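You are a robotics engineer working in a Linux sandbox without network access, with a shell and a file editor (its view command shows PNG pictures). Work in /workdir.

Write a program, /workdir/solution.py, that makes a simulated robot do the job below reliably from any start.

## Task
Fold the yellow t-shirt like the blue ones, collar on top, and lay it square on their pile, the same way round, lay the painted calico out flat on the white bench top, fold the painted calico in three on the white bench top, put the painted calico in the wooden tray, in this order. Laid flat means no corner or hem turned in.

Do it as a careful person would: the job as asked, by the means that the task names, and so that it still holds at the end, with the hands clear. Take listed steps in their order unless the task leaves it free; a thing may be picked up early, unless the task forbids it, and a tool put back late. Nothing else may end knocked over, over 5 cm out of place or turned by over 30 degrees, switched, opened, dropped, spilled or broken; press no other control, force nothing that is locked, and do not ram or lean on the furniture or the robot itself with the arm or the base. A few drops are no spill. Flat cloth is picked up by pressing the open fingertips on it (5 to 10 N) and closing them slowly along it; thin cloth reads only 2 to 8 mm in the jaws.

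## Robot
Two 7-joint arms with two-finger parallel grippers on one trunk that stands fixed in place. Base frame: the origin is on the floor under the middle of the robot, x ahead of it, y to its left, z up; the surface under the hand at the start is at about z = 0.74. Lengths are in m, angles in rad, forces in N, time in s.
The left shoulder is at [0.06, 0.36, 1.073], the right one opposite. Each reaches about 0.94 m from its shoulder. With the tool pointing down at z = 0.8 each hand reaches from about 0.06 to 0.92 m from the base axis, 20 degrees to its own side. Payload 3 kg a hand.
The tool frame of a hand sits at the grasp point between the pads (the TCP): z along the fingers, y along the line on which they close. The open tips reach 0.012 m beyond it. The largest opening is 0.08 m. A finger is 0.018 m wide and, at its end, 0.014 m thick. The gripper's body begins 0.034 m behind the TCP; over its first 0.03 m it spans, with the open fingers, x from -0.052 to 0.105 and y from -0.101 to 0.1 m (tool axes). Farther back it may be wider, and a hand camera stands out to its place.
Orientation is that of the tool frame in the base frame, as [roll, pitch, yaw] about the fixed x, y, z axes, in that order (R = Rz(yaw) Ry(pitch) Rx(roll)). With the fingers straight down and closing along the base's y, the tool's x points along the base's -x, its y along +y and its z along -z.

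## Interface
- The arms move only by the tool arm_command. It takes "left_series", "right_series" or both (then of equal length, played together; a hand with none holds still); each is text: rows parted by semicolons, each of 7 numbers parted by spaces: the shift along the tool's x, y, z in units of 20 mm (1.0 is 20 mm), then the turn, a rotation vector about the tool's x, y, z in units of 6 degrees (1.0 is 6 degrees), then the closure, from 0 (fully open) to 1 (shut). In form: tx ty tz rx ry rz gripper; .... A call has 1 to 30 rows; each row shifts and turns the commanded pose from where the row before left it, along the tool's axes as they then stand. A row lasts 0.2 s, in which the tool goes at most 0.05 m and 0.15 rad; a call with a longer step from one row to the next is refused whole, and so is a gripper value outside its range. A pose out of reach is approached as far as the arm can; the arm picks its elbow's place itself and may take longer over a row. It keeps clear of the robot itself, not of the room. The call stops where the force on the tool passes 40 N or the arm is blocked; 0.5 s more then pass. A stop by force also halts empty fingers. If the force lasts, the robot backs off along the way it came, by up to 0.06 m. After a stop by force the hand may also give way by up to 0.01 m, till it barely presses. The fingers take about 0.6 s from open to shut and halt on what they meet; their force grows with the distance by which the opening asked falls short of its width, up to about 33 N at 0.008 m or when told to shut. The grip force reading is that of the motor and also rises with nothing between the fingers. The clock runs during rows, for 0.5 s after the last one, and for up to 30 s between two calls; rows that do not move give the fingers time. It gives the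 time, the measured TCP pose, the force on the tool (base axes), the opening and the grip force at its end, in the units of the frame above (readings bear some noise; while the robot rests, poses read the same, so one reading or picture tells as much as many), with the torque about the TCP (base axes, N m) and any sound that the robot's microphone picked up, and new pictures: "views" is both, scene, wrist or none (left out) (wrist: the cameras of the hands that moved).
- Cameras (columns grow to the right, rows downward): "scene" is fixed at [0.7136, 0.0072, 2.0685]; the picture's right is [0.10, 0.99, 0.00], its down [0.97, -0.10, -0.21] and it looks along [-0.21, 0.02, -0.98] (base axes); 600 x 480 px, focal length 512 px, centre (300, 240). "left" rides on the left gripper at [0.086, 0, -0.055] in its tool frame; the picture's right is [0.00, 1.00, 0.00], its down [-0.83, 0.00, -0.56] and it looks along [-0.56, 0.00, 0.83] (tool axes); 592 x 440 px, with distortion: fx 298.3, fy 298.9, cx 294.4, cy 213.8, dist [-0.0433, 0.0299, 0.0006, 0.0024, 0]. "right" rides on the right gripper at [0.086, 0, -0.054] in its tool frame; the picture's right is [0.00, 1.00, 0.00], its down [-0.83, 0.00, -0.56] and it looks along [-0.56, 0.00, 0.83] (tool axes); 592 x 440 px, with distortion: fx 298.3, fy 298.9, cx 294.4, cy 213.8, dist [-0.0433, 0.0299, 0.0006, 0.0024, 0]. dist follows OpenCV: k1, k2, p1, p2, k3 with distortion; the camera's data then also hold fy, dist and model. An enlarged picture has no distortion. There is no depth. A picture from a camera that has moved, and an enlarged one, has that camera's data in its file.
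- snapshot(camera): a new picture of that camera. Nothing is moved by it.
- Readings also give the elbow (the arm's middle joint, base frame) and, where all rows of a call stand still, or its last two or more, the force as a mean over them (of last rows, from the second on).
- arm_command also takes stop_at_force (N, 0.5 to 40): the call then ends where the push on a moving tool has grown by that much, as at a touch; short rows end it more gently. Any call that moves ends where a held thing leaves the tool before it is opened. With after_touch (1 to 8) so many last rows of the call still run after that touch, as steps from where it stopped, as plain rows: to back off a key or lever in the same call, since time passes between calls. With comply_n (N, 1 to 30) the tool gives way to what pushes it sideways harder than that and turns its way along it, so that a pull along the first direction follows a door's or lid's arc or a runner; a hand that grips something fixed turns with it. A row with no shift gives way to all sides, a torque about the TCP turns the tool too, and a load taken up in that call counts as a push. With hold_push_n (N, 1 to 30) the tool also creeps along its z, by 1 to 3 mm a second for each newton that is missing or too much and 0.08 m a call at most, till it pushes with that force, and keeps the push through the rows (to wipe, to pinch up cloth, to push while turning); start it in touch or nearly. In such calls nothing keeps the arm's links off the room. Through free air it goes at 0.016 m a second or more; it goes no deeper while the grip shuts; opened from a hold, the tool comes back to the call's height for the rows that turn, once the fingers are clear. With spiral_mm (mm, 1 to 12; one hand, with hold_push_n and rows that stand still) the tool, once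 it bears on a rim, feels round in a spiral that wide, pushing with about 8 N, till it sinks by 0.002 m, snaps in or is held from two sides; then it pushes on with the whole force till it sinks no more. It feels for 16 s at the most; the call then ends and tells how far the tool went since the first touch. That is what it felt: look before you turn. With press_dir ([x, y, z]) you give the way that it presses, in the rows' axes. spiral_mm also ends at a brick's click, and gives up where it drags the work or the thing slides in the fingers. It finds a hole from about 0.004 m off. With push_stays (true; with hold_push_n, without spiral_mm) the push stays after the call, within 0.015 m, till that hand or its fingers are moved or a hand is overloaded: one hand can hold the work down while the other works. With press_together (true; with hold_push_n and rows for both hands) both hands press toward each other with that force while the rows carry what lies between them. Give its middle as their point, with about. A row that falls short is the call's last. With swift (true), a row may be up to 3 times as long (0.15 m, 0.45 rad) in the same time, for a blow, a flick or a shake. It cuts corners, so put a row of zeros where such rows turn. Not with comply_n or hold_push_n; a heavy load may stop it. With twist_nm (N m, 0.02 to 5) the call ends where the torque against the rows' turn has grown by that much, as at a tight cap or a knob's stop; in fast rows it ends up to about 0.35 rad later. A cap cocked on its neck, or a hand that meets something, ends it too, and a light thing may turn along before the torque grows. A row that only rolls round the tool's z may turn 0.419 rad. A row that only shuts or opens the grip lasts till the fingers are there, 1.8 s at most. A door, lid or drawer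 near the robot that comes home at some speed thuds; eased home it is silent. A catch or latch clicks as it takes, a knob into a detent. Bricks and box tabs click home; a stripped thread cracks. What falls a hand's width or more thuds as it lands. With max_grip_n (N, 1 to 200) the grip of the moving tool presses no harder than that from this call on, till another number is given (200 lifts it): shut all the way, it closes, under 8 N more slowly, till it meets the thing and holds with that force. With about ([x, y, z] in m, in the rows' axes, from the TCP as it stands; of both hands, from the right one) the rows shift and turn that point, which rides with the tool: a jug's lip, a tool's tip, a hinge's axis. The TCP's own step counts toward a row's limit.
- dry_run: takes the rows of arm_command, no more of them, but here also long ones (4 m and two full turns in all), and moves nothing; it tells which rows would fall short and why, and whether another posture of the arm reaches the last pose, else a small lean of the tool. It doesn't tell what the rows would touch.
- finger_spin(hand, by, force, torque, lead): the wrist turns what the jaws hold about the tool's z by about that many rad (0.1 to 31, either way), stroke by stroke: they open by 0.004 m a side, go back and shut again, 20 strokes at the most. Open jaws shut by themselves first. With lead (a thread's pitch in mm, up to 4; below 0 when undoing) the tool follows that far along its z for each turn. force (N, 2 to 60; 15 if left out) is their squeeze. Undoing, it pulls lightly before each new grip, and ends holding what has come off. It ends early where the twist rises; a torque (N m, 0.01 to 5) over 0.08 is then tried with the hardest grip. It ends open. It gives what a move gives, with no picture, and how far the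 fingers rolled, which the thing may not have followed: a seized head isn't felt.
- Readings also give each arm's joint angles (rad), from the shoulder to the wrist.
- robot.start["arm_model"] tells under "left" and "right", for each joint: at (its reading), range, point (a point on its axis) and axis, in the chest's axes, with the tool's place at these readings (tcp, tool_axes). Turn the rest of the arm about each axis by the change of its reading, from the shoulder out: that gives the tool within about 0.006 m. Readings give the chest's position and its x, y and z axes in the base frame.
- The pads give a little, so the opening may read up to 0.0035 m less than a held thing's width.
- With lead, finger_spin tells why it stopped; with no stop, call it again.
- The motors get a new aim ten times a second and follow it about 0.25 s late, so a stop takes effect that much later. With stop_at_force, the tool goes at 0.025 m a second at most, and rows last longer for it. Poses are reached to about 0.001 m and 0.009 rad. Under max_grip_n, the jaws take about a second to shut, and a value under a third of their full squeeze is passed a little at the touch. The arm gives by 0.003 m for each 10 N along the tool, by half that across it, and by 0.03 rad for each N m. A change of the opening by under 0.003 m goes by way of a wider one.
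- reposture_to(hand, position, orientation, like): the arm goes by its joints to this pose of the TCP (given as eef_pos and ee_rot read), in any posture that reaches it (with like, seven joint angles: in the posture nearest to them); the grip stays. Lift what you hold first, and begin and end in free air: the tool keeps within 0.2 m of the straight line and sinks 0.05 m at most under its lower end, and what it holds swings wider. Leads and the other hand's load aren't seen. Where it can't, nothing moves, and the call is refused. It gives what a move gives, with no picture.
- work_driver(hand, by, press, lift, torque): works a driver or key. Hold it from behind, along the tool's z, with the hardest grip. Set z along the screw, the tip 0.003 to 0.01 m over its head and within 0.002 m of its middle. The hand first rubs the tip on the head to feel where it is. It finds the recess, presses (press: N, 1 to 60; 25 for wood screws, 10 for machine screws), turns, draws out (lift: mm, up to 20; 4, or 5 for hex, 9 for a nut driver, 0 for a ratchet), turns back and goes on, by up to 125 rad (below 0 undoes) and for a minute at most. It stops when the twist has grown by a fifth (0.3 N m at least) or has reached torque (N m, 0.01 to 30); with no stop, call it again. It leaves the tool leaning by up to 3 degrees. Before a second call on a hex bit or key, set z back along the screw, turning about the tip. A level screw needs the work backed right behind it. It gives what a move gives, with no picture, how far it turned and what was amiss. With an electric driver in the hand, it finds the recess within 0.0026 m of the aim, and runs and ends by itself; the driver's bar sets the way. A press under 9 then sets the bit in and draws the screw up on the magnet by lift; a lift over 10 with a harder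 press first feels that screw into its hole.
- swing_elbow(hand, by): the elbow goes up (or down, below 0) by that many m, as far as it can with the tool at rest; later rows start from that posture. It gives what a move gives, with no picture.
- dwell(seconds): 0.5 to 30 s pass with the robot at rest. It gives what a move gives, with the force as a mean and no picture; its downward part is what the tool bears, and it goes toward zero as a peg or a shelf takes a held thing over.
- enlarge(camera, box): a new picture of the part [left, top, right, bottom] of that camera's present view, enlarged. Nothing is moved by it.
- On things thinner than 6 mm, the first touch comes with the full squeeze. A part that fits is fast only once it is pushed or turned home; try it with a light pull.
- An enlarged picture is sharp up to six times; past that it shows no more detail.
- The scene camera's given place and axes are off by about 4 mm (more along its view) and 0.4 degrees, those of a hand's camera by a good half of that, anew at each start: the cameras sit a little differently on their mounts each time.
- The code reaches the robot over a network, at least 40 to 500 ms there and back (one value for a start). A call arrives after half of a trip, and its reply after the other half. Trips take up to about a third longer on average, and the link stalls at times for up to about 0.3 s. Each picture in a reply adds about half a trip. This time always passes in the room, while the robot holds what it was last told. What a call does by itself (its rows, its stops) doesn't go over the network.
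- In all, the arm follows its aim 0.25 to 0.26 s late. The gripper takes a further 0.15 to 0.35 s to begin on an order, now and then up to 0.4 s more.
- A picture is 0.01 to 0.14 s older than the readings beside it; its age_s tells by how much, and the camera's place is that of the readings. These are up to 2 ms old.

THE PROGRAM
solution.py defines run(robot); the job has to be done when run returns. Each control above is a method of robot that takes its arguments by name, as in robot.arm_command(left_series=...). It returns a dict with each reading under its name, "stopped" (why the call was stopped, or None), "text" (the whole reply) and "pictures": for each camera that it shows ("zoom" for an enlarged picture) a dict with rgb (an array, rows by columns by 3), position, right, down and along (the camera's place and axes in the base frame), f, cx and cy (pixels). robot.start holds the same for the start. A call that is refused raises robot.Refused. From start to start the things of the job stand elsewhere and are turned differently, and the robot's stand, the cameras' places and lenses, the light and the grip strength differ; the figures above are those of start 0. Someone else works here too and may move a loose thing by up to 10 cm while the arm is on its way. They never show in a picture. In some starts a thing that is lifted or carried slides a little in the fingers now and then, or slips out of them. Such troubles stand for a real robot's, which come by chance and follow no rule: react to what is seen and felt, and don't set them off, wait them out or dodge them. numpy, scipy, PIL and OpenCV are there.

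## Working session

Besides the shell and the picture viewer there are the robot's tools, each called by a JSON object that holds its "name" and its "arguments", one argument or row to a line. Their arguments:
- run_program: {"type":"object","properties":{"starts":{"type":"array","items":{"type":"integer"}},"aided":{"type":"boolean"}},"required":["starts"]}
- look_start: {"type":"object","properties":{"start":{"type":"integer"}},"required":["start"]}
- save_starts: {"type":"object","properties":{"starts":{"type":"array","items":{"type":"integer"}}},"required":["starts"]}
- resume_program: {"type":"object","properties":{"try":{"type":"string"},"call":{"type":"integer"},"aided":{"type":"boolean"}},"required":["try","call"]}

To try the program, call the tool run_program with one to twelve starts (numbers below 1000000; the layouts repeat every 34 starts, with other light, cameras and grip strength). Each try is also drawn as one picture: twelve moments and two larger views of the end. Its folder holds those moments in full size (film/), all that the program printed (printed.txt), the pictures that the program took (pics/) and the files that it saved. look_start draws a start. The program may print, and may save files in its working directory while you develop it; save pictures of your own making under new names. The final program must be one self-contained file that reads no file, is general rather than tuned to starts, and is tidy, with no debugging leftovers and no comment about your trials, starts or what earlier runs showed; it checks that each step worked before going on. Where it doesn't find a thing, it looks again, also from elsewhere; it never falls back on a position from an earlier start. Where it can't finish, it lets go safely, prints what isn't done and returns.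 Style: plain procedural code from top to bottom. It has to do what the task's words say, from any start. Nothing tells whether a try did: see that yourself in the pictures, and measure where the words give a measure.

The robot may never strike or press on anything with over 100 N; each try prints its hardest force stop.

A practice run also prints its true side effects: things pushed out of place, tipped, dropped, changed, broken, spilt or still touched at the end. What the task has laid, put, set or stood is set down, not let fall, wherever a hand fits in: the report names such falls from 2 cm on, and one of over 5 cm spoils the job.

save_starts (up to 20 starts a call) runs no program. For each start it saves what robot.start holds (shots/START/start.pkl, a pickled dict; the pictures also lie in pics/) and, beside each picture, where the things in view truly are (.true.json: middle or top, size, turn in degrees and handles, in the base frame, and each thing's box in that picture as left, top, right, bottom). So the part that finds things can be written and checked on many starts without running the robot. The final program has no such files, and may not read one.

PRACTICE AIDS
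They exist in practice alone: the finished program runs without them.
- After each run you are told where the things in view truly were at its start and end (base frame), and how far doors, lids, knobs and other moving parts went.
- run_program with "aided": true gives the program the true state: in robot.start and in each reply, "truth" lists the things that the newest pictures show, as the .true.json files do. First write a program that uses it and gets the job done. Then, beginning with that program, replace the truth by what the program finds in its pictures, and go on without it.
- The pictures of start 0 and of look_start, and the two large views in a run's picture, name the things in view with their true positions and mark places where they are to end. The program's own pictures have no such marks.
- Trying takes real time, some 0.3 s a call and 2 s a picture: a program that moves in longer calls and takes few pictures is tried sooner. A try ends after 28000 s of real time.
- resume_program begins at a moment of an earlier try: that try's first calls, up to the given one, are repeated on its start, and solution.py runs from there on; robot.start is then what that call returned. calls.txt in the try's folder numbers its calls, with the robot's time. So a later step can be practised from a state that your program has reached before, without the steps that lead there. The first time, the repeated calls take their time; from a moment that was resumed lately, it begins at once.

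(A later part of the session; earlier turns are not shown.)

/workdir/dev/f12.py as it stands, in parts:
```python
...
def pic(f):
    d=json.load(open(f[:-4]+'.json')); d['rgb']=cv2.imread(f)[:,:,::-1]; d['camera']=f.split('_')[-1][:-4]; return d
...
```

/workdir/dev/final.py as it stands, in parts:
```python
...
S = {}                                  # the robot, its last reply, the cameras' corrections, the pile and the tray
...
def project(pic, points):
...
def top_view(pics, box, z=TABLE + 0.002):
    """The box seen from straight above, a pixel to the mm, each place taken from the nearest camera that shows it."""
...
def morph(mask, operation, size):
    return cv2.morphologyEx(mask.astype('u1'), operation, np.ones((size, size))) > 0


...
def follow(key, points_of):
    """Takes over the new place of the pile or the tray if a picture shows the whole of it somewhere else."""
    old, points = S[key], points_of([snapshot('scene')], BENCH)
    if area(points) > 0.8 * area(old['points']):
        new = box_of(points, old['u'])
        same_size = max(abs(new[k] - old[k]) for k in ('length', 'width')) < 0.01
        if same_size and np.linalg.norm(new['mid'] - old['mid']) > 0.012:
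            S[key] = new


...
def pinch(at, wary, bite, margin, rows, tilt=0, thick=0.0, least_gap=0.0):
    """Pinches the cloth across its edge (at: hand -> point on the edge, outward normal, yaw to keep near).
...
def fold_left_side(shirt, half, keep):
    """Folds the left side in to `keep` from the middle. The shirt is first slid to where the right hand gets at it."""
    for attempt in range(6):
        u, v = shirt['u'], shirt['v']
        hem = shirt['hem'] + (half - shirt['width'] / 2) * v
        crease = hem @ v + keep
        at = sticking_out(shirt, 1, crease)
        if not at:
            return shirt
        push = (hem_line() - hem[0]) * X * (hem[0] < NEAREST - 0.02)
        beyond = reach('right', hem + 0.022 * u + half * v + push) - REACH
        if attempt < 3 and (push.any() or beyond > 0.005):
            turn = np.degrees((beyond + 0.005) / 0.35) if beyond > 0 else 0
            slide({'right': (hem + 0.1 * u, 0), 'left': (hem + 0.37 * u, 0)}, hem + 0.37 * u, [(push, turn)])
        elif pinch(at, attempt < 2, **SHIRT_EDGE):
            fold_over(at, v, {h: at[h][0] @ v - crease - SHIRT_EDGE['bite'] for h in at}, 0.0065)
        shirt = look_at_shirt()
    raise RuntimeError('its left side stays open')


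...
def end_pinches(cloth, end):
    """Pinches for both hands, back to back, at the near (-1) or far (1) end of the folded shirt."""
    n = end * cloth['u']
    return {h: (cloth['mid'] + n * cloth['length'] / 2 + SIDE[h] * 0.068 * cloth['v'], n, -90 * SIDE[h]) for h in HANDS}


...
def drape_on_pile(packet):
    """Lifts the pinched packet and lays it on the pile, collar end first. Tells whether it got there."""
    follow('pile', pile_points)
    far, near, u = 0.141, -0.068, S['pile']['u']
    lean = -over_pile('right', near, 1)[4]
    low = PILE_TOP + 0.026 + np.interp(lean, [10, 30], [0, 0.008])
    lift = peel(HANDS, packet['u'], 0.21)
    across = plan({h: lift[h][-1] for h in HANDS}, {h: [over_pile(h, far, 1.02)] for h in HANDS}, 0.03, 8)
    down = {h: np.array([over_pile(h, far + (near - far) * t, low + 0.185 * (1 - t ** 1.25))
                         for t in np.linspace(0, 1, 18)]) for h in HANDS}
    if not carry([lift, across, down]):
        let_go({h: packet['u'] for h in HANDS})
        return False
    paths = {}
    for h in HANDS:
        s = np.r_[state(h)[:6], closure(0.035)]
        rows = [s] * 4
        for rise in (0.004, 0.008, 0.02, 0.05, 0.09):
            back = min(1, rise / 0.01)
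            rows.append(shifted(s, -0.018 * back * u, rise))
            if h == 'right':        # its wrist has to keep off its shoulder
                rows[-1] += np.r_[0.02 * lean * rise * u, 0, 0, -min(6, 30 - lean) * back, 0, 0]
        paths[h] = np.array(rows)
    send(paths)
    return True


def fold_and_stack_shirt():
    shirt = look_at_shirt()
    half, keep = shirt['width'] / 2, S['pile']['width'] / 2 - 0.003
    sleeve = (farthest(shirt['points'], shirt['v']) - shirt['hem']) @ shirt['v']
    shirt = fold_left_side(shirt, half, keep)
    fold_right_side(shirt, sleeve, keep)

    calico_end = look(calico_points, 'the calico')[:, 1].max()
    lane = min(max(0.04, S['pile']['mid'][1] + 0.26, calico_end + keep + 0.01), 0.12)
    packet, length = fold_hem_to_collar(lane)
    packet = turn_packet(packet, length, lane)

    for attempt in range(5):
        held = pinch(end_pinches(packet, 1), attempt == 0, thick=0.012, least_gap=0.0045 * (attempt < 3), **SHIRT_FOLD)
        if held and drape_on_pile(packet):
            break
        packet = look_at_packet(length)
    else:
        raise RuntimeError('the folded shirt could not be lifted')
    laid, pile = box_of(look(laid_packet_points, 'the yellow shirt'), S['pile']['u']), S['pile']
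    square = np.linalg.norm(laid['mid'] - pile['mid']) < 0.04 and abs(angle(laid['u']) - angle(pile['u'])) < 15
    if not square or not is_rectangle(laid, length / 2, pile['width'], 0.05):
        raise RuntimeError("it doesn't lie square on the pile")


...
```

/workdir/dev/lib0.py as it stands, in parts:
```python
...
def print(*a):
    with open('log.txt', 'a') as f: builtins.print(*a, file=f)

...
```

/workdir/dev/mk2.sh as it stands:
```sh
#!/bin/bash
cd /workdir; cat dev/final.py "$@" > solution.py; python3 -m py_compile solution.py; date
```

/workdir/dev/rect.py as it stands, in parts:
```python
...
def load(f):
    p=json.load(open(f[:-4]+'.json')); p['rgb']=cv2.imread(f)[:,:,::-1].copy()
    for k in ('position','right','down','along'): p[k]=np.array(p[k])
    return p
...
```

View /tmp/p32.png

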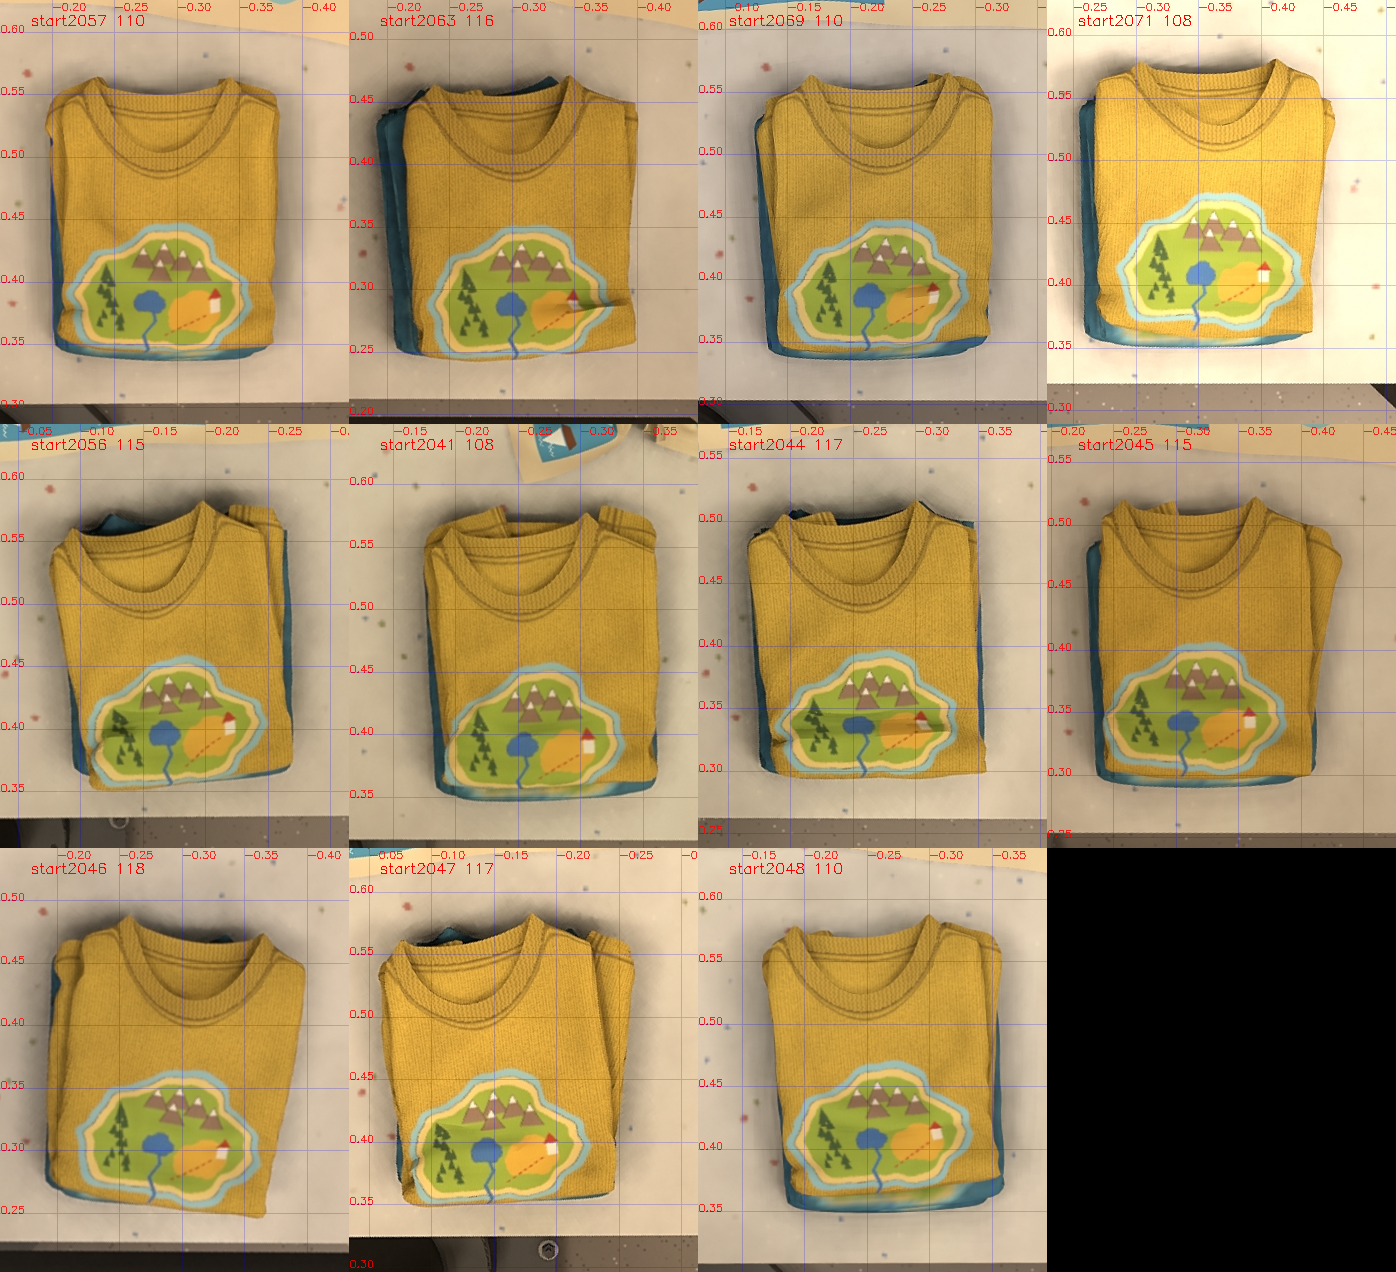

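View /tmp/t32.png

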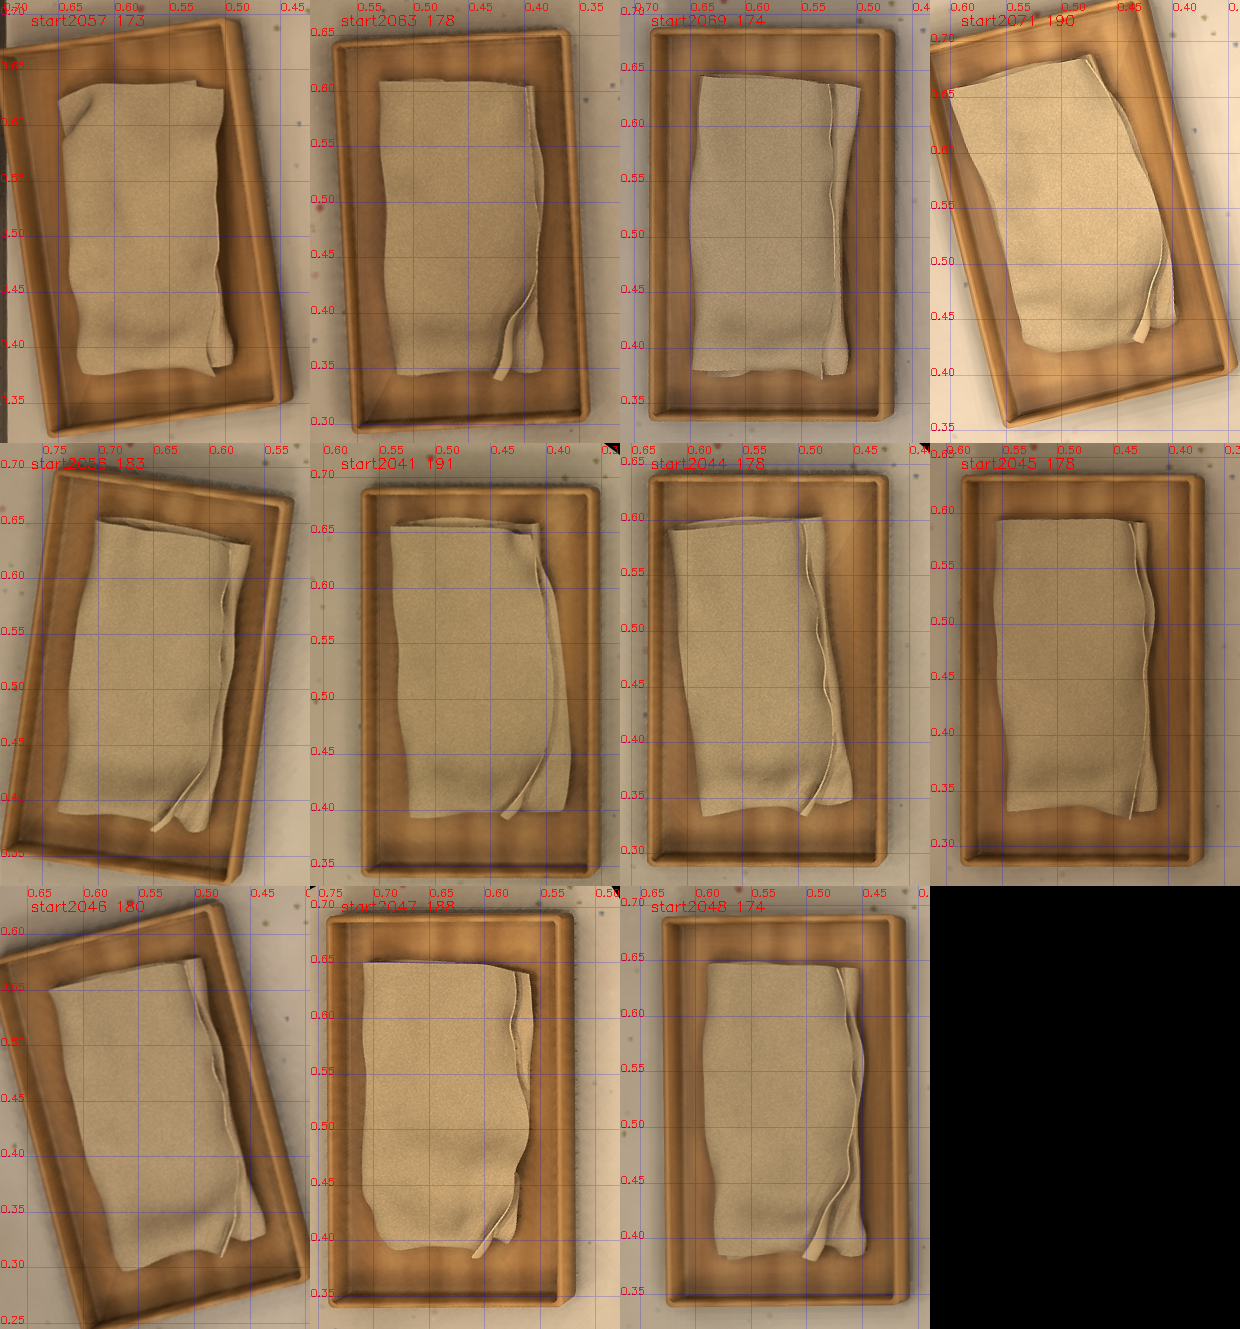

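```bash
cd /workdir && ls shots | wc -l; ls shots | sort -n | tr '\n' ' '; echo; cat dev/f12.py | head -20; cat tt.py | head -20; python3 - <<'EOF'
import json,glob,numpy as np
seen={}
for f in sorted(glob.glob('runs/0*/pics/000_scene.json'))+glob.glob('shots/*/pics/*scene.json'):
    j=json.load(open(f)); 
    if 'position' not in j: continue
    seen[tuple(np.round(j['position'],2))]=(f,j['f'],j['along'])
P=np.array(list(seen)); F=np.array([v[1] for v in seen.values()])
print(len(P),P.min(0),P.max(0),F.min(),F.max(), np.percentile(F,[5,25,50,75,95]))
EOF
```

```text
40
0 1 2 3 4 5 6 7 8 9 10 11 12 13 14 15 16 17 18 19 20 21 22 23 24 25 26 27 28 29 30 31 32 33 34 35 36 69 70 104 
import sys,json,cv2,re,glob,numpy as np
sys.path.insert(0,'/workdir/dev'); import final as F
def pic(f):
    d=json.load(open(f[:-4]+'.json')); d['rgb']=cv2.imread(f)[:,:,::-1]; d['camera']=f.split('_')[-1][:-4]; return d
def tcp(p):
    r,d,a=(np.array(p[k]) for k in ('right','down','along')); x=-.83*d-.56*a; z=-.56*d+.83*a
    return np.array(p['position'])-.086*x+.055*z, r, z
if __name__=='__main__':
  np.set_printoptions(precision=2,suppress=True,linewidth=220)
  for f in sys.argv[1:]:
    L=open(f.split('/pics')[0]+'/log.txt').readline(); W=eval(L[L.index('{'):]); F.S.update(white={k:np.array(v) for k,v in W.items()},warp=np.eye(2,3))
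    p=pic(f); t,r,z=tcp(p); n=r[:2]/np.linalg.norm(r[:2]); n=n if n[0]>0 else -n
    e=t[:2]+n*.0075
    out,side=np.arange(-0.042,0.036,0.001),np.arange(-0.009,0.0095,0.001)
    v=F.sample(p,e+out[:,None,None]*n+side[None,:,None]*F.perp(n),.746)
    print(f,t,F.edge_shift(p,e,n,.746))
    for k in ('warm','red','light'): print(k,np.median(v[k],axis=1)[34::2])
import json,pickle,os,numpy as np
for s in sorted(map(int,os.listdir('shots'))):
    th={}
    for c in ('left','right','scene'):
        t=json.load(open(f'shots/{s}/pics/000_{c}.true.json'))['things']
        for x in t:
            n=x['name']
            if 'blue' in n: n+= '_top' if x['centre'][2]>0.76 else '_bot'
            th[n]=x
    st=pickle.load(open(f'shots/{s}/start.pkl','rb'))
    p=st['pictures']['scene']
    y=th['yellow t-shirt'];c=np.array(y['corners'])
    a=np.degrees(np.arctan2(*(c[3]-c[0])[[1,0]]))-90
    b=th.get('folded blue t-shirt_top',{}); be=th.get('white bench top',{'top':0,'yaw':0}); tr=th.get('calico tray',{'top':[0,0],'yaw':0}); ca=th['painted calico']
    print(s,'sh',y['centre'][:2],round(a),'w%.3f'%np.linalg.norm(c[3]-c[0]),'pile',b.get('centre'),b.get('yaw'),'be',be['top'],be['yaw'],'tray',tr['top'][:2],tr['yaw'],'cal',ca['centre'][:2],ca['top_z'],'cam',np.round(p['position'],2),round(p['f']))
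58 [ 0.32 -0.44  1.99] [0.87 0.51 2.33] 331.8 576.0 [352.035 421.775 462.95  479.65  515.155]
```

```bash
cd /workdir && python3 - <<'EOF'
p='dev/final.py'; s=open(p).read()
s=s.replace("far, near, u = 0.141, -0.068,","far, near, u = 0.139, -0.071,")
s=s.replace('''if a picture shows the whole of it somewhere else."""''','''if a picture shows the whole of it a little way off."""''')
s=s.replace("if same_size and np.linalg.norm(new['mid'] - old['mid']) > 0.012:","if same_size and 0.012 < np.linalg.norm(new['mid'] - old['mid']) < 0.13:")
s=s.replace("""    for attempt in range(5):
        held = pinch(end_pinches(packet, 1)""","""    for attempt in range(5):
        follow('pile', pile_points)
        held = pinch(end_pinches(packet, 1)""")
s=s.replace("""    for attempt in range(6):
        end = cloth['mid'] + cloth['width'] / 2 * cloth['v']""","""    for attempt in range(6):
        follow('tray', tray_points)
        end = cloth['mid'] + cloth['width'] / 2 * cloth['v']""")
open(p,'w').write(s)
EOF
cat > dev/f14.py <<'EOF'
# margins of the pile and tray finders in the first parked scene picture of each run
import sys,glob,numpy as np,cv2
sys.path.insert(0,'/workdir/dev'); import final as F
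from f12 import pic
from multiprocessing import Pool
def one(d):
    try: L0=[l for l in open(d+'/log.txt') if l.startswith('warp')][0]
    except Exception: return
    W=eval(L0[L0.index('{'):]); F.S.update(white={k:np.array(v) for k,v in W.items()},warp=np.eye(2,3))
    p=pic(sorted(glob.glob(d+'/pics/*_scene.png'))[2]); o=[]
    for test,op,z in ((F.is_blue,7,.778),(F.is_blue,7,.744),(F.is_wood,9,.765)):
        v=F.top_view([p],F.BENCH,z); m=test(v); w=-v['light']*m
        opened=F.morph(m,cv2.MORPH_OPEN,op).astype('u1')
        parts=[cv2.drawContours(np.zeros(m.shape,'u1'),[c],-1,1,-1)>0 for c in cv2.findContours(opened,cv2.RETR_EXTERNAL,cv2.CHAIN_APPROX_NONE)[0] if cv2.contourArea(c)>1000]
        ws=sorted([w[q].sum() for q in parts])[::-1]+[0,0]; o.append(round(float(ws[1]/max(ws[0],1)),2))
    return d[5:],o,round(p['f'])
if __name__=='__main__':
    with Pool(6) as P: R=[r for r in P.map(one,sys.argv[1:]) if r]
    for k in range(3): print(k,[(r[0],r[1][k]) for r in sorted(R,key=lambda r:-r[1][k])[:6]])
EOF
nproc; python3 dev/f14.py runs/029_* runs/030_* runs/032_* runs/023_* runs/022_*
```

```text
2
0 [('029_start24', 0.32), ('030_start24', 0.32), ('023_start24', 0.32), ('023_start13', 0.31), ('023_start23', 0.31), ('030_start15', 0.3)]
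1 [('029_start24', 0.33), ('030_start15', 0.33), ('030_start24', 0.33), ('023_start24', 0.33), ('023_start13', 0.32), ('023_start23', 0.31)]
2 [('029_start16', 0.08), ('023_start16', 0.08), ('029_start1003', 0.0), ('029_start1009', 0.0), ('029_start1010', 0.0), ('029_start1012', 0.0)]
```

{"name": "save_starts", "arguments": {
  "starts": [5100,5101,5102,5103,5104,5105,5106,5107,5108,5109,5110,5111,5112,5113,5114,5115,5116,5117,5118,5119]
}}

```text
shots/5100: start.pkl, pics/000_scene.true.json, pics/000_right.true.json, pics/000_left.true.json
shots/5101: start.pkl, pics/000_scene.true.json, pics/000_right.true.json, pics/000_left.true.json
shots/5102: start.pkl, pics/000_scene.true.json, pics/000_right.true.json, pics/000_left.true.json
shots/5103: start.pkl, pics/000_scene.true.json, pics/000_right.true.json, pics/000_left.true.json
shots/5104: start.pkl, pics/000_scene.true.json, pics/000_right.true.json, pics/000_left.true.json
shots/5105: start.pkl, pics/000_scene.true.json, pics/000_right.true.json, pics/000_left.true.json
shots/5106: start.pkl, pics/000_scene.true.json, pics/000_right.true.json, pics/000_left.true.json
shots/5107: start.pkl, pics/000_scene.true.json, pics/000_right.true.json, pics/000_left.true.json
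shots/5108: start.pkl, pics/000_scene.true.json, pics/000_right.true.json, pics/000_left.true.json
shots/5109: start.pkl, pics/000_scene.true.json, pics/000_right.true.json, pics/000_left.true.json
shots/5110: start.pkl, pics/000_scene.true.json, pics/000_right.true.json, pics/000_left.true.json
shots/5111: start.pkl, pics/000_scene.true.json, pics/000_right.true.json, pics/000_left.true.json
shots/5112: start.pkl, pics/000_scene.true.json, pics/000_right.true.json, pics/000_left.true.json
shots/5113: start.pkl, pics/000_scene.true.json, pics/000_right.true.json, pics/000_left.true.json
shots/5114: start.pkl, pics/000_scene.true.json, pics/000_right.true.json, pics/000_left.true.json
shots/5115: start.pkl, pics/000_scene.true.json, pics/000_right.true.json, pics/000_left.true.json
shots/5116: start.pkl, pics/000_scene.true.json, pics/000_right.true.json, pics/000_left.true.json
shots/5117: start.pkl, pics/000_scene.true.json, pics/000_right.true.json, pics/000_left.true.json
shots/5118: start.pkl, pics/000_scene.true.json, pics/000_right.true.json, pics/000_left.true.json
shots/5119: start.pkl, pics/000_scene.true.json, pics/000_right.true.json, pics/000_left.true.json
```

{"name": "save_starts", "arguments": {
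  "starts": [5120,5121,5122,5123,5124,5125,5126,5127,5128,5129,5130,5131,5132,5133,5134,5135,5136,5137,5138,5139]
}}

```text
shots/5120: start.pkl, pics/000_scene.true.json, pics/000_right.true.json, pics/000_left.true.json
shots/5121: start.pkl, pics/000_scene.true.json, pics/000_right.true.json, pics/000_left.true.json
shots/5122: start.pkl, pics/000_scene.true.json, pics/000_right.true.json, pics/000_left.true.json
shots/5123: start.pkl, pics/000_scene.true.json, pics/000_right.true.json, pics/000_left.true.json
shots/5124: start.pkl, pics/000_scene.true.json, pics/000_right.true.json, pics/000_left.true.json
shots/5125: start.pkl, pics/000_scene.true.json, pics/000_right.true.json, pics/000_left.true.json
shots/5126: start.pkl, pics/000_scene.true.json, pics/000_right.true.json, pics/000_left.true.json
shots/5127: start.pkl, pics/000_scene.true.json, pics/000_right.true.json, pics/000_left.true.json
shots/5128: start.pkl, pics/000_scene.true.json, pics/000_right.true.json, pics/000_left.true.json
shots/5129: start.pkl, pics/000_scene.true.json, pics/000_right.true.json, pics/000_left.true.json
shots/5130: start.pkl, pics/000_scene.true.json, pics/000_right.true.json, pics/000_left.true.json
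shots/5131: start.pkl, pics/000_scene.true.json, pics/000_right.true.json, pics/000_left.true.json
shots/5132: start.pkl, pics/000_scene.true.json, pics/000_right.true.json, pics/000_left.true.json
shots/5133: start.pkl, pics/000_scene.true.json, pics/000_right.true.json, pics/000_left.true.json
shots/5134: start.pkl, pics/000_scene.true.json, pics/000_right.true.json, pics/000_left.true.json
shots/5135: start.pkl, pics/000_scene.true.json, pics/000_right.true.json, pics/000_left.true.json
shots/5136: start.pkl, pics/000_scene.true.json, pics/000_right.true.json, pics/000_left.true.json
shots/5137: start.pkl, pics/000_scene.true.json, pics/000_right.true.json, pics/000_left.true.json
shots/5138: start.pkl, pics/000_scene.true.json, pics/000_right.true.json, pics/000_left.true.json
shots/5139: start.pkl, pics/000_scene.true.json, pics/000_right.true.json, pics/000_left.true.json
```

{"name": "save_starts", "arguments": {
  "starts": [5140,5141,5142,5143,5144,5145,5146,5147,5148,5149,5150,5151,5152,5153,5154,5155,5156,5157,5158,5159]
}}

```text
shots/5140: start.pkl, pics/000_scene.true.json, pics/000_right.true.json, pics/000_left.true.json
shots/5141: start.pkl, pics/000_scene.true.json, pics/000_right.true.json, pics/000_left.true.json
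shots/5142: start.pkl, pics/000_scene.true.json, pics/000_right.true.json, pics/000_left.true.json
shots/5143: start.pkl, pics/000_scene.true.json, pics/000_right.true.json, pics/000_left.true.json
shots/5144: start.pkl, pics/000_scene.true.json, pics/000_right.true.json, pics/000_left.true.json
shots/5145: start.pkl, pics/000_scene.true.json, pics/000_right.true.json, pics/000_left.true.json
shots/5146: start.pkl, pics/000_scene.true.json, pics/000_right.true.json, pics/000_left.true.json
shots/5147: start.pkl, pics/000_scene.true.json, pics/000_right.true.json, pics/000_left.true.json
shots/5148: start.pkl, pics/000_scene.true.json, pics/000_right.true.json, pics/000_left.true.json
shots/5149: start.pkl, pics/000_scene.true.json, pics/000_right.true.json, pics/000_left.true.json
shots/5150: start.pkl, pics/000_scene.true.json, pics/000_right.true.json, pics/000_left.true.json
shots/5151: start.pkl, pics/000_scene.true.json, pics/000_right.true.json, pics/000_left.true.json
shots/5152: start.pkl, pics/000_scene.true.json, pics/000_right.true.json, pics/000_left.true.json
shots/5153: start.pkl, pics/000_scene.true.json, pics/000_right.true.json, pics/000_left.true.json
shots/5154: start.pkl, pics/000_scene.true.json, pics/000_right.true.json, pics/000_left.true.json
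shots/5155: start.pkl, pics/000_scene.true.json, pics/000_right.true.json, pics/000_left.true.json
shots/5156: start.pkl, pics/000_scene.true.json, pics/000_right.true.json, pics/000_left.true.json
shots/5157: start.pkl, pics/000_scene.true.json, pics/000_right.true.json, pics/000_left.true.json
shots/5158: start.pkl, pics/000_scene.true.json, pics/000_right.true.json, pics/000_left.true.json
shots/5159: start.pkl, pics/000_scene.true.json, pics/000_right.true.json, pics/000_left.true.json
```

{"name": "save_starts", "arguments": {
  "starts": [5160,5161,5162,5163,5164,5165,5166,5167,5168,5169,5170,5171,5172,5173,5174,5175,5176,5177,5178,5179]
}}

```text
shots/5160: start.pkl, pics/000_scene.true.json, pics/000_right.true.json, pics/000_left.true.json
shots/5161: start.pkl, pics/000_scene.true.json, pics/000_right.true.json, pics/000_left.true.json
shots/5162: start.pkl, pics/000_scene.true.json, pics/000_right.true.json, pics/000_left.true.json
shots/5163: start.pkl, pics/000_scene.true.json, pics/000_right.true.json, pics/000_left.true.json
shots/5164: start.pkl, pics/000_scene.true.json, pics/000_right.true.json, pics/000_left.true.json
shots/5165: start.pkl, pics/000_scene.true.json, pics/000_right.true.json, pics/000_left.true.json
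shots/5166: start.pkl, pics/000_scene.true.json, pics/000_right.true.json, pics/000_left.true.json
shots/5167: start.pkl, pics/000_scene.true.json, pics/000_right.true.json, pics/000_left.true.json
shots/5168: start.pkl, pics/000_scene.true.json, pics/000_right.true.json, pics/000_left.true.json
shots/5169: start.pkl, pics/000_scene.true.json, pics/000_right.true.json, pics/000_left.true.json
shots/5170: start.pkl, pics/000_scene.true.json, pics/000_right.true.json, pics/000_left.true.json
shots/5171: start.pkl, pics/000_scene.true.json, pics/000_right.true.json, pics/000_left.true.json
shots/5172: start.pkl, pics/000_scene.true.json, pics/000_right.true.json, pics/000_left.true.json
shots/5173: start.pkl, pics/000_scene.true.json, pics/000_right.true.json, pics/000_left.true.json
shots/5174: start.pkl, pics/000_scene.true.json, pics/000_right.true.json, pics/000_left.true.json
shots/5175: start.pkl, pics/000_scene.true.json, pics/000_right.true.json, pics/000_left.true.json
shots/5176: start.pkl, pics/000_scene.true.json, pics/000_right.true.json, pics/000_left.true.json
shots/5177: start.pkl, pics/000_scene.true.json, pics/000_right.true.json, pics/000_left.true.json
shots/5178: start.pkl, pics/000_scene.true.json, pics/000_right.true.json, pics/000_left.true.json
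shots/5179: start.pkl, pics/000_scene.true.json, pics/000_right.true.json, pics/000_left.true.json
```

{"name": "save_starts", "arguments": {
  "starts": [5180,5181,5182,5183,5184,5185,5186,5187,5188,5189,5190,5191,5192,5193,5194,5195,5196,5197,5198,5199]
}}

```text
shots/5180: start.pkl, pics/000_scene.true.json, pics/000_right.true.json, pics/000_left.true.json
shots/5181: start.pkl, pics/000_scene.true.json, pics/000_right.true.json, pics/000_left.true.json
shots/5182: start.pkl, pics/000_scene.true.json, pics/000_right.true.json, pics/000_left.true.json
shots/5183: start.pkl, pics/000_scene.true.json, pics/000_right.true.json, pics/000_left.true.json
shots/5184: start.pkl, pics/000_scene.true.json, pics/000_right.true.json, pics/000_left.true.json
shots/5185: start.pkl, pics/000_scene.true.json, pics/000_right.true.json, pics/000_left.true.json
shots/5186: start.pkl, pics/000_scene.true.json, pics/000_right.true.json, pics/000_left.true.json
shots/5187: start.pkl, pics/000_scene.true.json, pics/000_right.true.json, pics/000_left.true.json
shots/5188: start.pkl, pics/000_scene.true.json, pics/000_right.true.json, pics/000_left.true.json
shots/5189: start.pkl, pics/000_scene.true.json, pics/000_right.true.json, pics/000_left.true.json
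shots/5190: start.pkl, pics/000_scene.true.json, pics/000_right.true.json, pics/000_left.true.json
shots/5191: start.pkl, pics/000_scene.true.json, pics/000_right.true.json, pics/000_left.true.json
shots/5192: start.pkl, pics/000_scene.true.json, pics/000_right.true.json, pics/000_left.true.json
shots/5193: start.pkl, pics/000_scene.true.json, pics/000_right.true.json, pics/000_left.true.json
shots/5194: start.pkl, pics/000_scene.true.json, pics/000_right.true.json, pics/000_left.true.json
shots/5195: start.pkl, pics/000_scene.true.json, pics/000_right.true.json, pics/000_left.true.json
shots/5196: start.pkl, pics/000_scene.true.json, pics/000_right.true.json, pics/000_left.true.json
shots/5197: start.pkl, pics/000_scene.true.json, pics/000_right.true.json, pics/000_left.true.json
shots/5198: start.pkl, pics/000_scene.true.json, pics/000_right.true.json, pics/000_left.true.json
shots/5199: start.pkl, pics/000_scene.true.json, pics/000_right.true.json, pics/000_left.true.json
```

{"name": "save_starts", "arguments": {
  "starts": [5200,5201,5202,5203,5204,5205,5206,5207,5208,5209,5210,5211,5212,5213,5214,5215,5216,5217,5218,5219]
}}

```text
shots/5200: start.pkl, pics/000_scene.true.json, pics/000_right.true.json, pics/000_left.true.json
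shots/5201: start.pkl, pics/000_scene.true.json, pics/000_right.true.json, pics/000_left.true.json
shots/5202: start.pkl, pics/000_scene.true.json, pics/000_right.true.json, pics/000_left.true.json
shots/5203: start.pkl, pics/000_scene.true.json, pics/000_right.true.json, pics/000_left.true.json
shots/5204: start.pkl, pics/000_scene.true.json, pics/000_right.true.json, pics/000_left.true.json
shots/5205: start.pkl, pics/000_scene.true.json, pics/000_right.true.json, pics/000_left.true.json
shots/5206: start.pkl, pics/000_scene.true.json, pics/000_right.true.json, pics/000_left.true.json
shots/5207: start.pkl, pics/000_scene.true.json, pics/000_right.true.json, pics/000_left.true.json
shots/5208: start.pkl, pics/000_scene.true.json, pics/000_right.true.json, pics/000_left.true.json
shots/5209: start.pkl, pics/000_scene.true.json, pics/000_right.true.json, pics/000_left.true.json
shots/5210: start.pkl, pics/000_scene.true.json, pics/000_right.true.json, pics/000_left.true.json
shots/5211: start.pkl, pics/000_scene.true.json, pics/000_right.true.json, pics/000_left.true.json
shots/5212: start.pkl, pics/000_scene.true.json, pics/000_right.true.json, pics/000_left.true.json
shots/5213: start.pkl, pics/000_scene.true.json, pics/000_right.true.json, pics/000_left.true.json
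shots/5214: start.pkl, pics/000_scene.true.json, pics/000_right.true.json, pics/000_left.true.json
shots/5215: start.pkl, pics/000_scene.true.json, pics/000_right.true.json, pics/000_left.true.json
shots/5216: start.pkl, pics/000_scene.true.json, pics/000_right.true.json, pics/000_left.true.json
shots/5217: start.pkl, pics/000_scene.true.json, pics/000_right.true.json, pics/000_left.true.json
shots/5218: start.pkl, pics/000_scene.true.json, pics/000_right.true.json, pics/000_left.true.json
shots/5219: start.pkl, pics/000_scene.true.json, pics/000_right.true.json, pics/000_left.true.json
```

{"name": "save_starts", "arguments": {
  "starts": [5220,5221,5222,5223,5224,5225,5226,5227,5228,5229,5230,5231,5232,5233,5234,5235,5236,5237,5238,5239]
}}

```text
shots/5220: start.pkl, pics/000_scene.true.json, pics/000_right.true.json, pics/000_left.true.json
shots/5221: start.pkl, pics/000_scene.true.json, pics/000_right.true.json, pics/000_left.true.json
shots/5222: start.pkl, pics/000_scene.true.json, pics/000_right.true.json, pics/000_left.true.json
shots/5223: start.pkl, pics/000_scene.true.json, pics/000_right.true.json, pics/000_left.true.json
shots/5224: start.pkl, pics/000_scene.true.json, pics/000_right.true.json, pics/000_left.true.json
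shots/5225: start.pkl, pics/000_scene.true.json, pics/000_right.true.json, pics/000_left.true.json
shots/5226: start.pkl, pics/000_scene.true.json, pics/000_right.true.json, pics/000_left.true.json
shots/5227: start.pkl, pics/000_scene.true.json, pics/000_right.true.json, pics/000_left.true.json
shots/5228: start.pkl, pics/000_scene.true.json, pics/000_right.true.json, pics/000_left.true.json
shots/5229: start.pkl, pics/000_scene.true.json, pics/000_right.true.json, pics/000_left.true.json
shots/5230: start.pkl, pics/000_scene.true.json, pics/000_right.true.json, pics/000_left.true.json
shots/5231: start.pkl, pics/000_scene.true.json, pics/000_right.true.json, pics/000_left.true.json
shots/5232: start.pkl, pics/000_scene.true.json, pics/000_right.true.json, pics/000_left.true.json
shots/5233: start.pkl, pics/000_scene.true.json, pics/000_right.true.json, pics/000_left.true.json
shots/5234: start.pkl, pics/000_scene.true.json, pics/000_right.true.json, pics/000_left.true.json
shots/5235: start.pkl, pics/000_scene.true.json, pics/000_right.true.json, pics/000_left.true.json
shots/5236: start.pkl, pics/000_scene.true.json, pics/000_right.true.json, pics/000_left.true.json
shots/5237: start.pkl, pics/000_scene.true.json, pics/000_right.true.json, pics/000_left.true.json
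shots/5238: start.pkl, pics/000_scene.true.json, pics/000_right.true.json, pics/000_left.true.json
shots/5239: start.pkl, pics/000_scene.true.json, pics/000_right.true.json, pics/000_left.true.json
```

```bash
cd /workdir && cat > dev/f15.py <<'EOF'
# camera and light figures of the saved starts
import sys,os,pickle,numpy as np,cv2
sys.path.insert(0,'/workdir/dev'); import final as F
rows=[]
for s in sorted(map(int,os.listdir('shots'))):
    st=pickle.load(open(f'shots/{s}/start.pkl','rb')); r={'s':s}
    for c in ('scene','left','right'):
        p=dict(st['pictures'][c],camera=c); F.S.update(warp=np.eye(2,3),white={k:np.array([.09,.16]) for k in ('scene','left','right')})
        for cast in (0.3,0.08):
            v=F.top_view([p],(0.33,0.85,-0.25,0.45)); plain=v['ok']&(abs(v['warm'])<cast)&(abs(v['red'])<cast)
            if plain.sum()>2000:
                plain&=v['light']>np.percentile(v['light'][plain],90)-.3; F.S['white'][c]+=[np.median(v[k][plain]) for k in ('red','warm')]
        r[c[0]+'red'],r[c[0]+'warm']=F.S['white'][c]
        u,w,_=F.project(p,np.dstack([v['xy'],np.full(v['xy'].shape[:2],.742)]))
        px=p['rgb'][w[plain].astype(int),u[plain].astype(int)].astype(float) if plain.sum() else np.full((1,3),np.nan)
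        r[c[0]+'G']=np.median(px[:,1]); r[c[0]+'clip']=(px[:,0]>252).mean()
    p=st['pictures']['scene']; r['x'],r['y'],r['z']=p['position']; r['mm']=1000*np.linalg.norm(np.array(p['position'])-[.55,.1,.74])/p['f']
    r['view']=F.top_view([dict(p,camera='scene')],(0.25,0.92,-0.62,0.76))['ok'].mean()
    rows.append(r)
pickle.dump(rows,open('/tmp/rows.pkl','wb'))
for k in rows[0]:
    if k=='s': continue
    a=sorted([r for r in rows if r[k]==r[k]],key=lambda r:r[k]); print(k,' '.join(f"{r['s']}:{r[k]:.2f}" for r in a[:4]),' ... ',' '.join(f"{r['s']}:{r[k]:.2f}" for r in a[-4:]))
EOF
python3 dev/f15.py
```

```text
sred 5145:-0.18 5159:0.00 5186:0.03 5138:0.03  ...  5233:0.16 5112:0.17 5193:0.18 5118:0.21
swarm 5145:0.01 6:0.02 5107:0.09 36:0.09  ...  5200:0.20 5118:0.21 5113:0.21 5193:0.22
sG 9:145.00 5181:147.00 5170:153.00 5232:156.00  ...  16:227.00 5152:229.00 20:245.00 5159:254.00
sclip 1:0.00 2:0.00 9:0.00 12:0.00  ...  16:0.33 5152:0.53 20:0.79 5159:0.96
lred 5183:0.03 5108:0.04 5146:0.05 5155:0.05  ...  27:0.15 5197:0.16 32:0.17 5196:0.18
lwarm 5155:0.09 5108:0.10 5199:0.11 5202:0.11  ...  5134:0.22 5196:0.23 27:0.24 5190:0.24
lG 69:130.00 5217:131.00 5109:133.00 5237:134.00  ...  5:219.00 33:223.00 104:228.00 5183:247.00
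lclip 0:0.00 1:0.00 2:0.00 3:0.00  ...  104:0.29 5:0.45 33:0.45 5183:0.90
rred 5121:0.03 3:0.04 5141:0.04 5233:0.04  ...  5145:0.14 5144:0.15 5203:0.16 5116:0.21
rwarm 5211:0.08 36:0.09 5175:0.09 5162:0.09  ...  5185:0.21 5203:0.21 5132:0.22 5116:0.22
rG 26:144.00 5180:145.00 5125:149.00 5136:151.00  ...  5100:214.00 0:216.00 5210:216.00 5231:225.00
rclip 1:0.00 2:0.00 3:0.00 4:0.00  ...  5212:0.01 5116:0.01 5205:0.04 5231:0.45
x 5183:0.07 5157:0.24 5191:0.26 5118:0.30  ...  5132:0.86 5162:0.86 5198:0.87 5179:0.88
y 5118:-0.47 5138:-0.47 5129:-0.46 5170:-0.44  ...  5110:0.38 5150:0.46 5209:0.49 16:0.51
z 5182:1.98 5191:1.98 5233:1.98 5190:1.99  ...  5196:2.33 1:2.33 5146:2.33 5183:2.33
mm 5174:2.41 5114:2.42 5102:2.44 18:2.50  ...  5117:3.78 5111:3.92 16:4.04 8:4.05
view 7:0.89 5116:0.89 5184:0.90 5141:0.91  ...  5234:1.00 5235:1.00 5236:1.00 5237:1.00
```

```bash
cd /workdir && python3 - <<'EOF'
import cv2,numpy as np
ids=[5145,5159,5118,5193,5183,5157,5191,5116,5184,5152,5111,5138]
ims=[]
for s in ids:
    im=cv2.imread(f'shots/{s}/pics/000_scene.png'); im=cv2.resize(im,(450,360)); cv2.putText(im,f'{s} L{s%34}',(5,20),0,0.7,(0,0,255),2); ims.append(im)
cv2.imwrite('/tmp/ex.png',np.vstack([np.hstack(ims[i:i+3]) for i in range(0,12,3)]))
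EOF
```

```text
(no output)
```

View /tmp/ex.png

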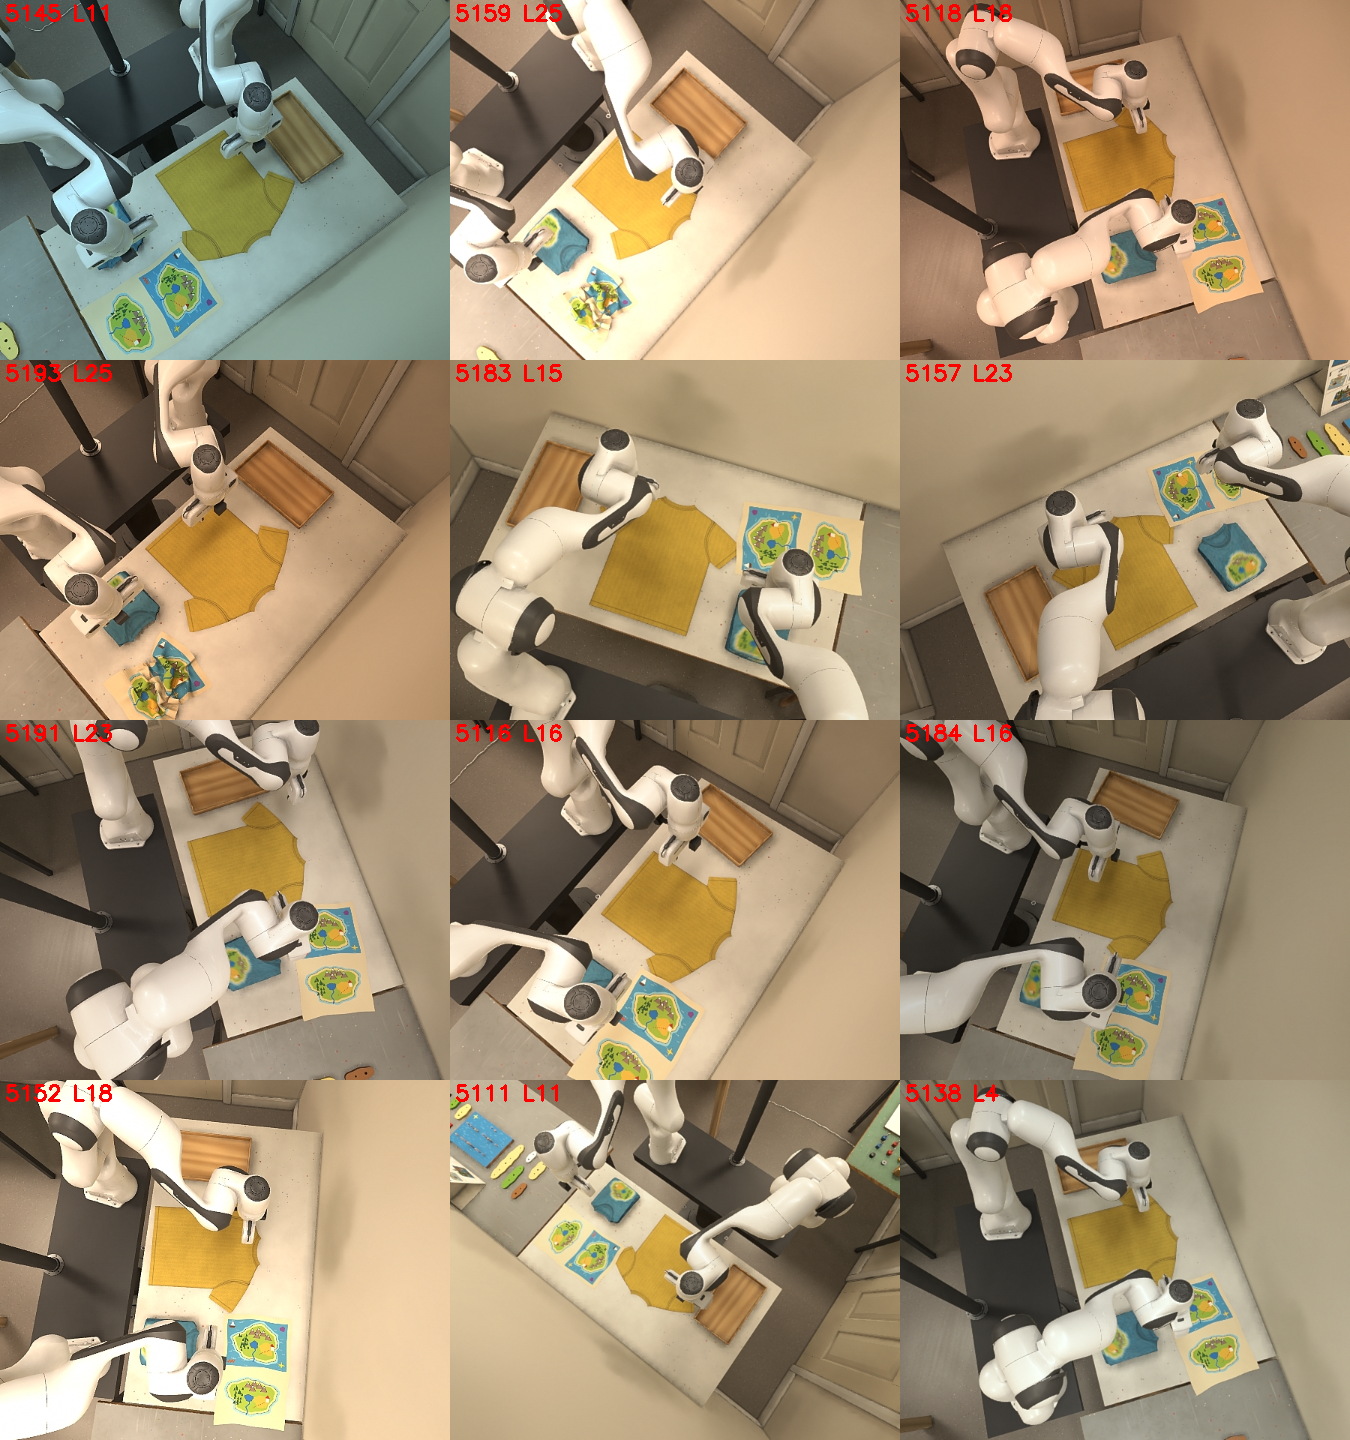

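```bash
cd /workdir && bash dev/mk2.sh dev/hook.py
```

```text
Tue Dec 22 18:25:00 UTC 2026
```

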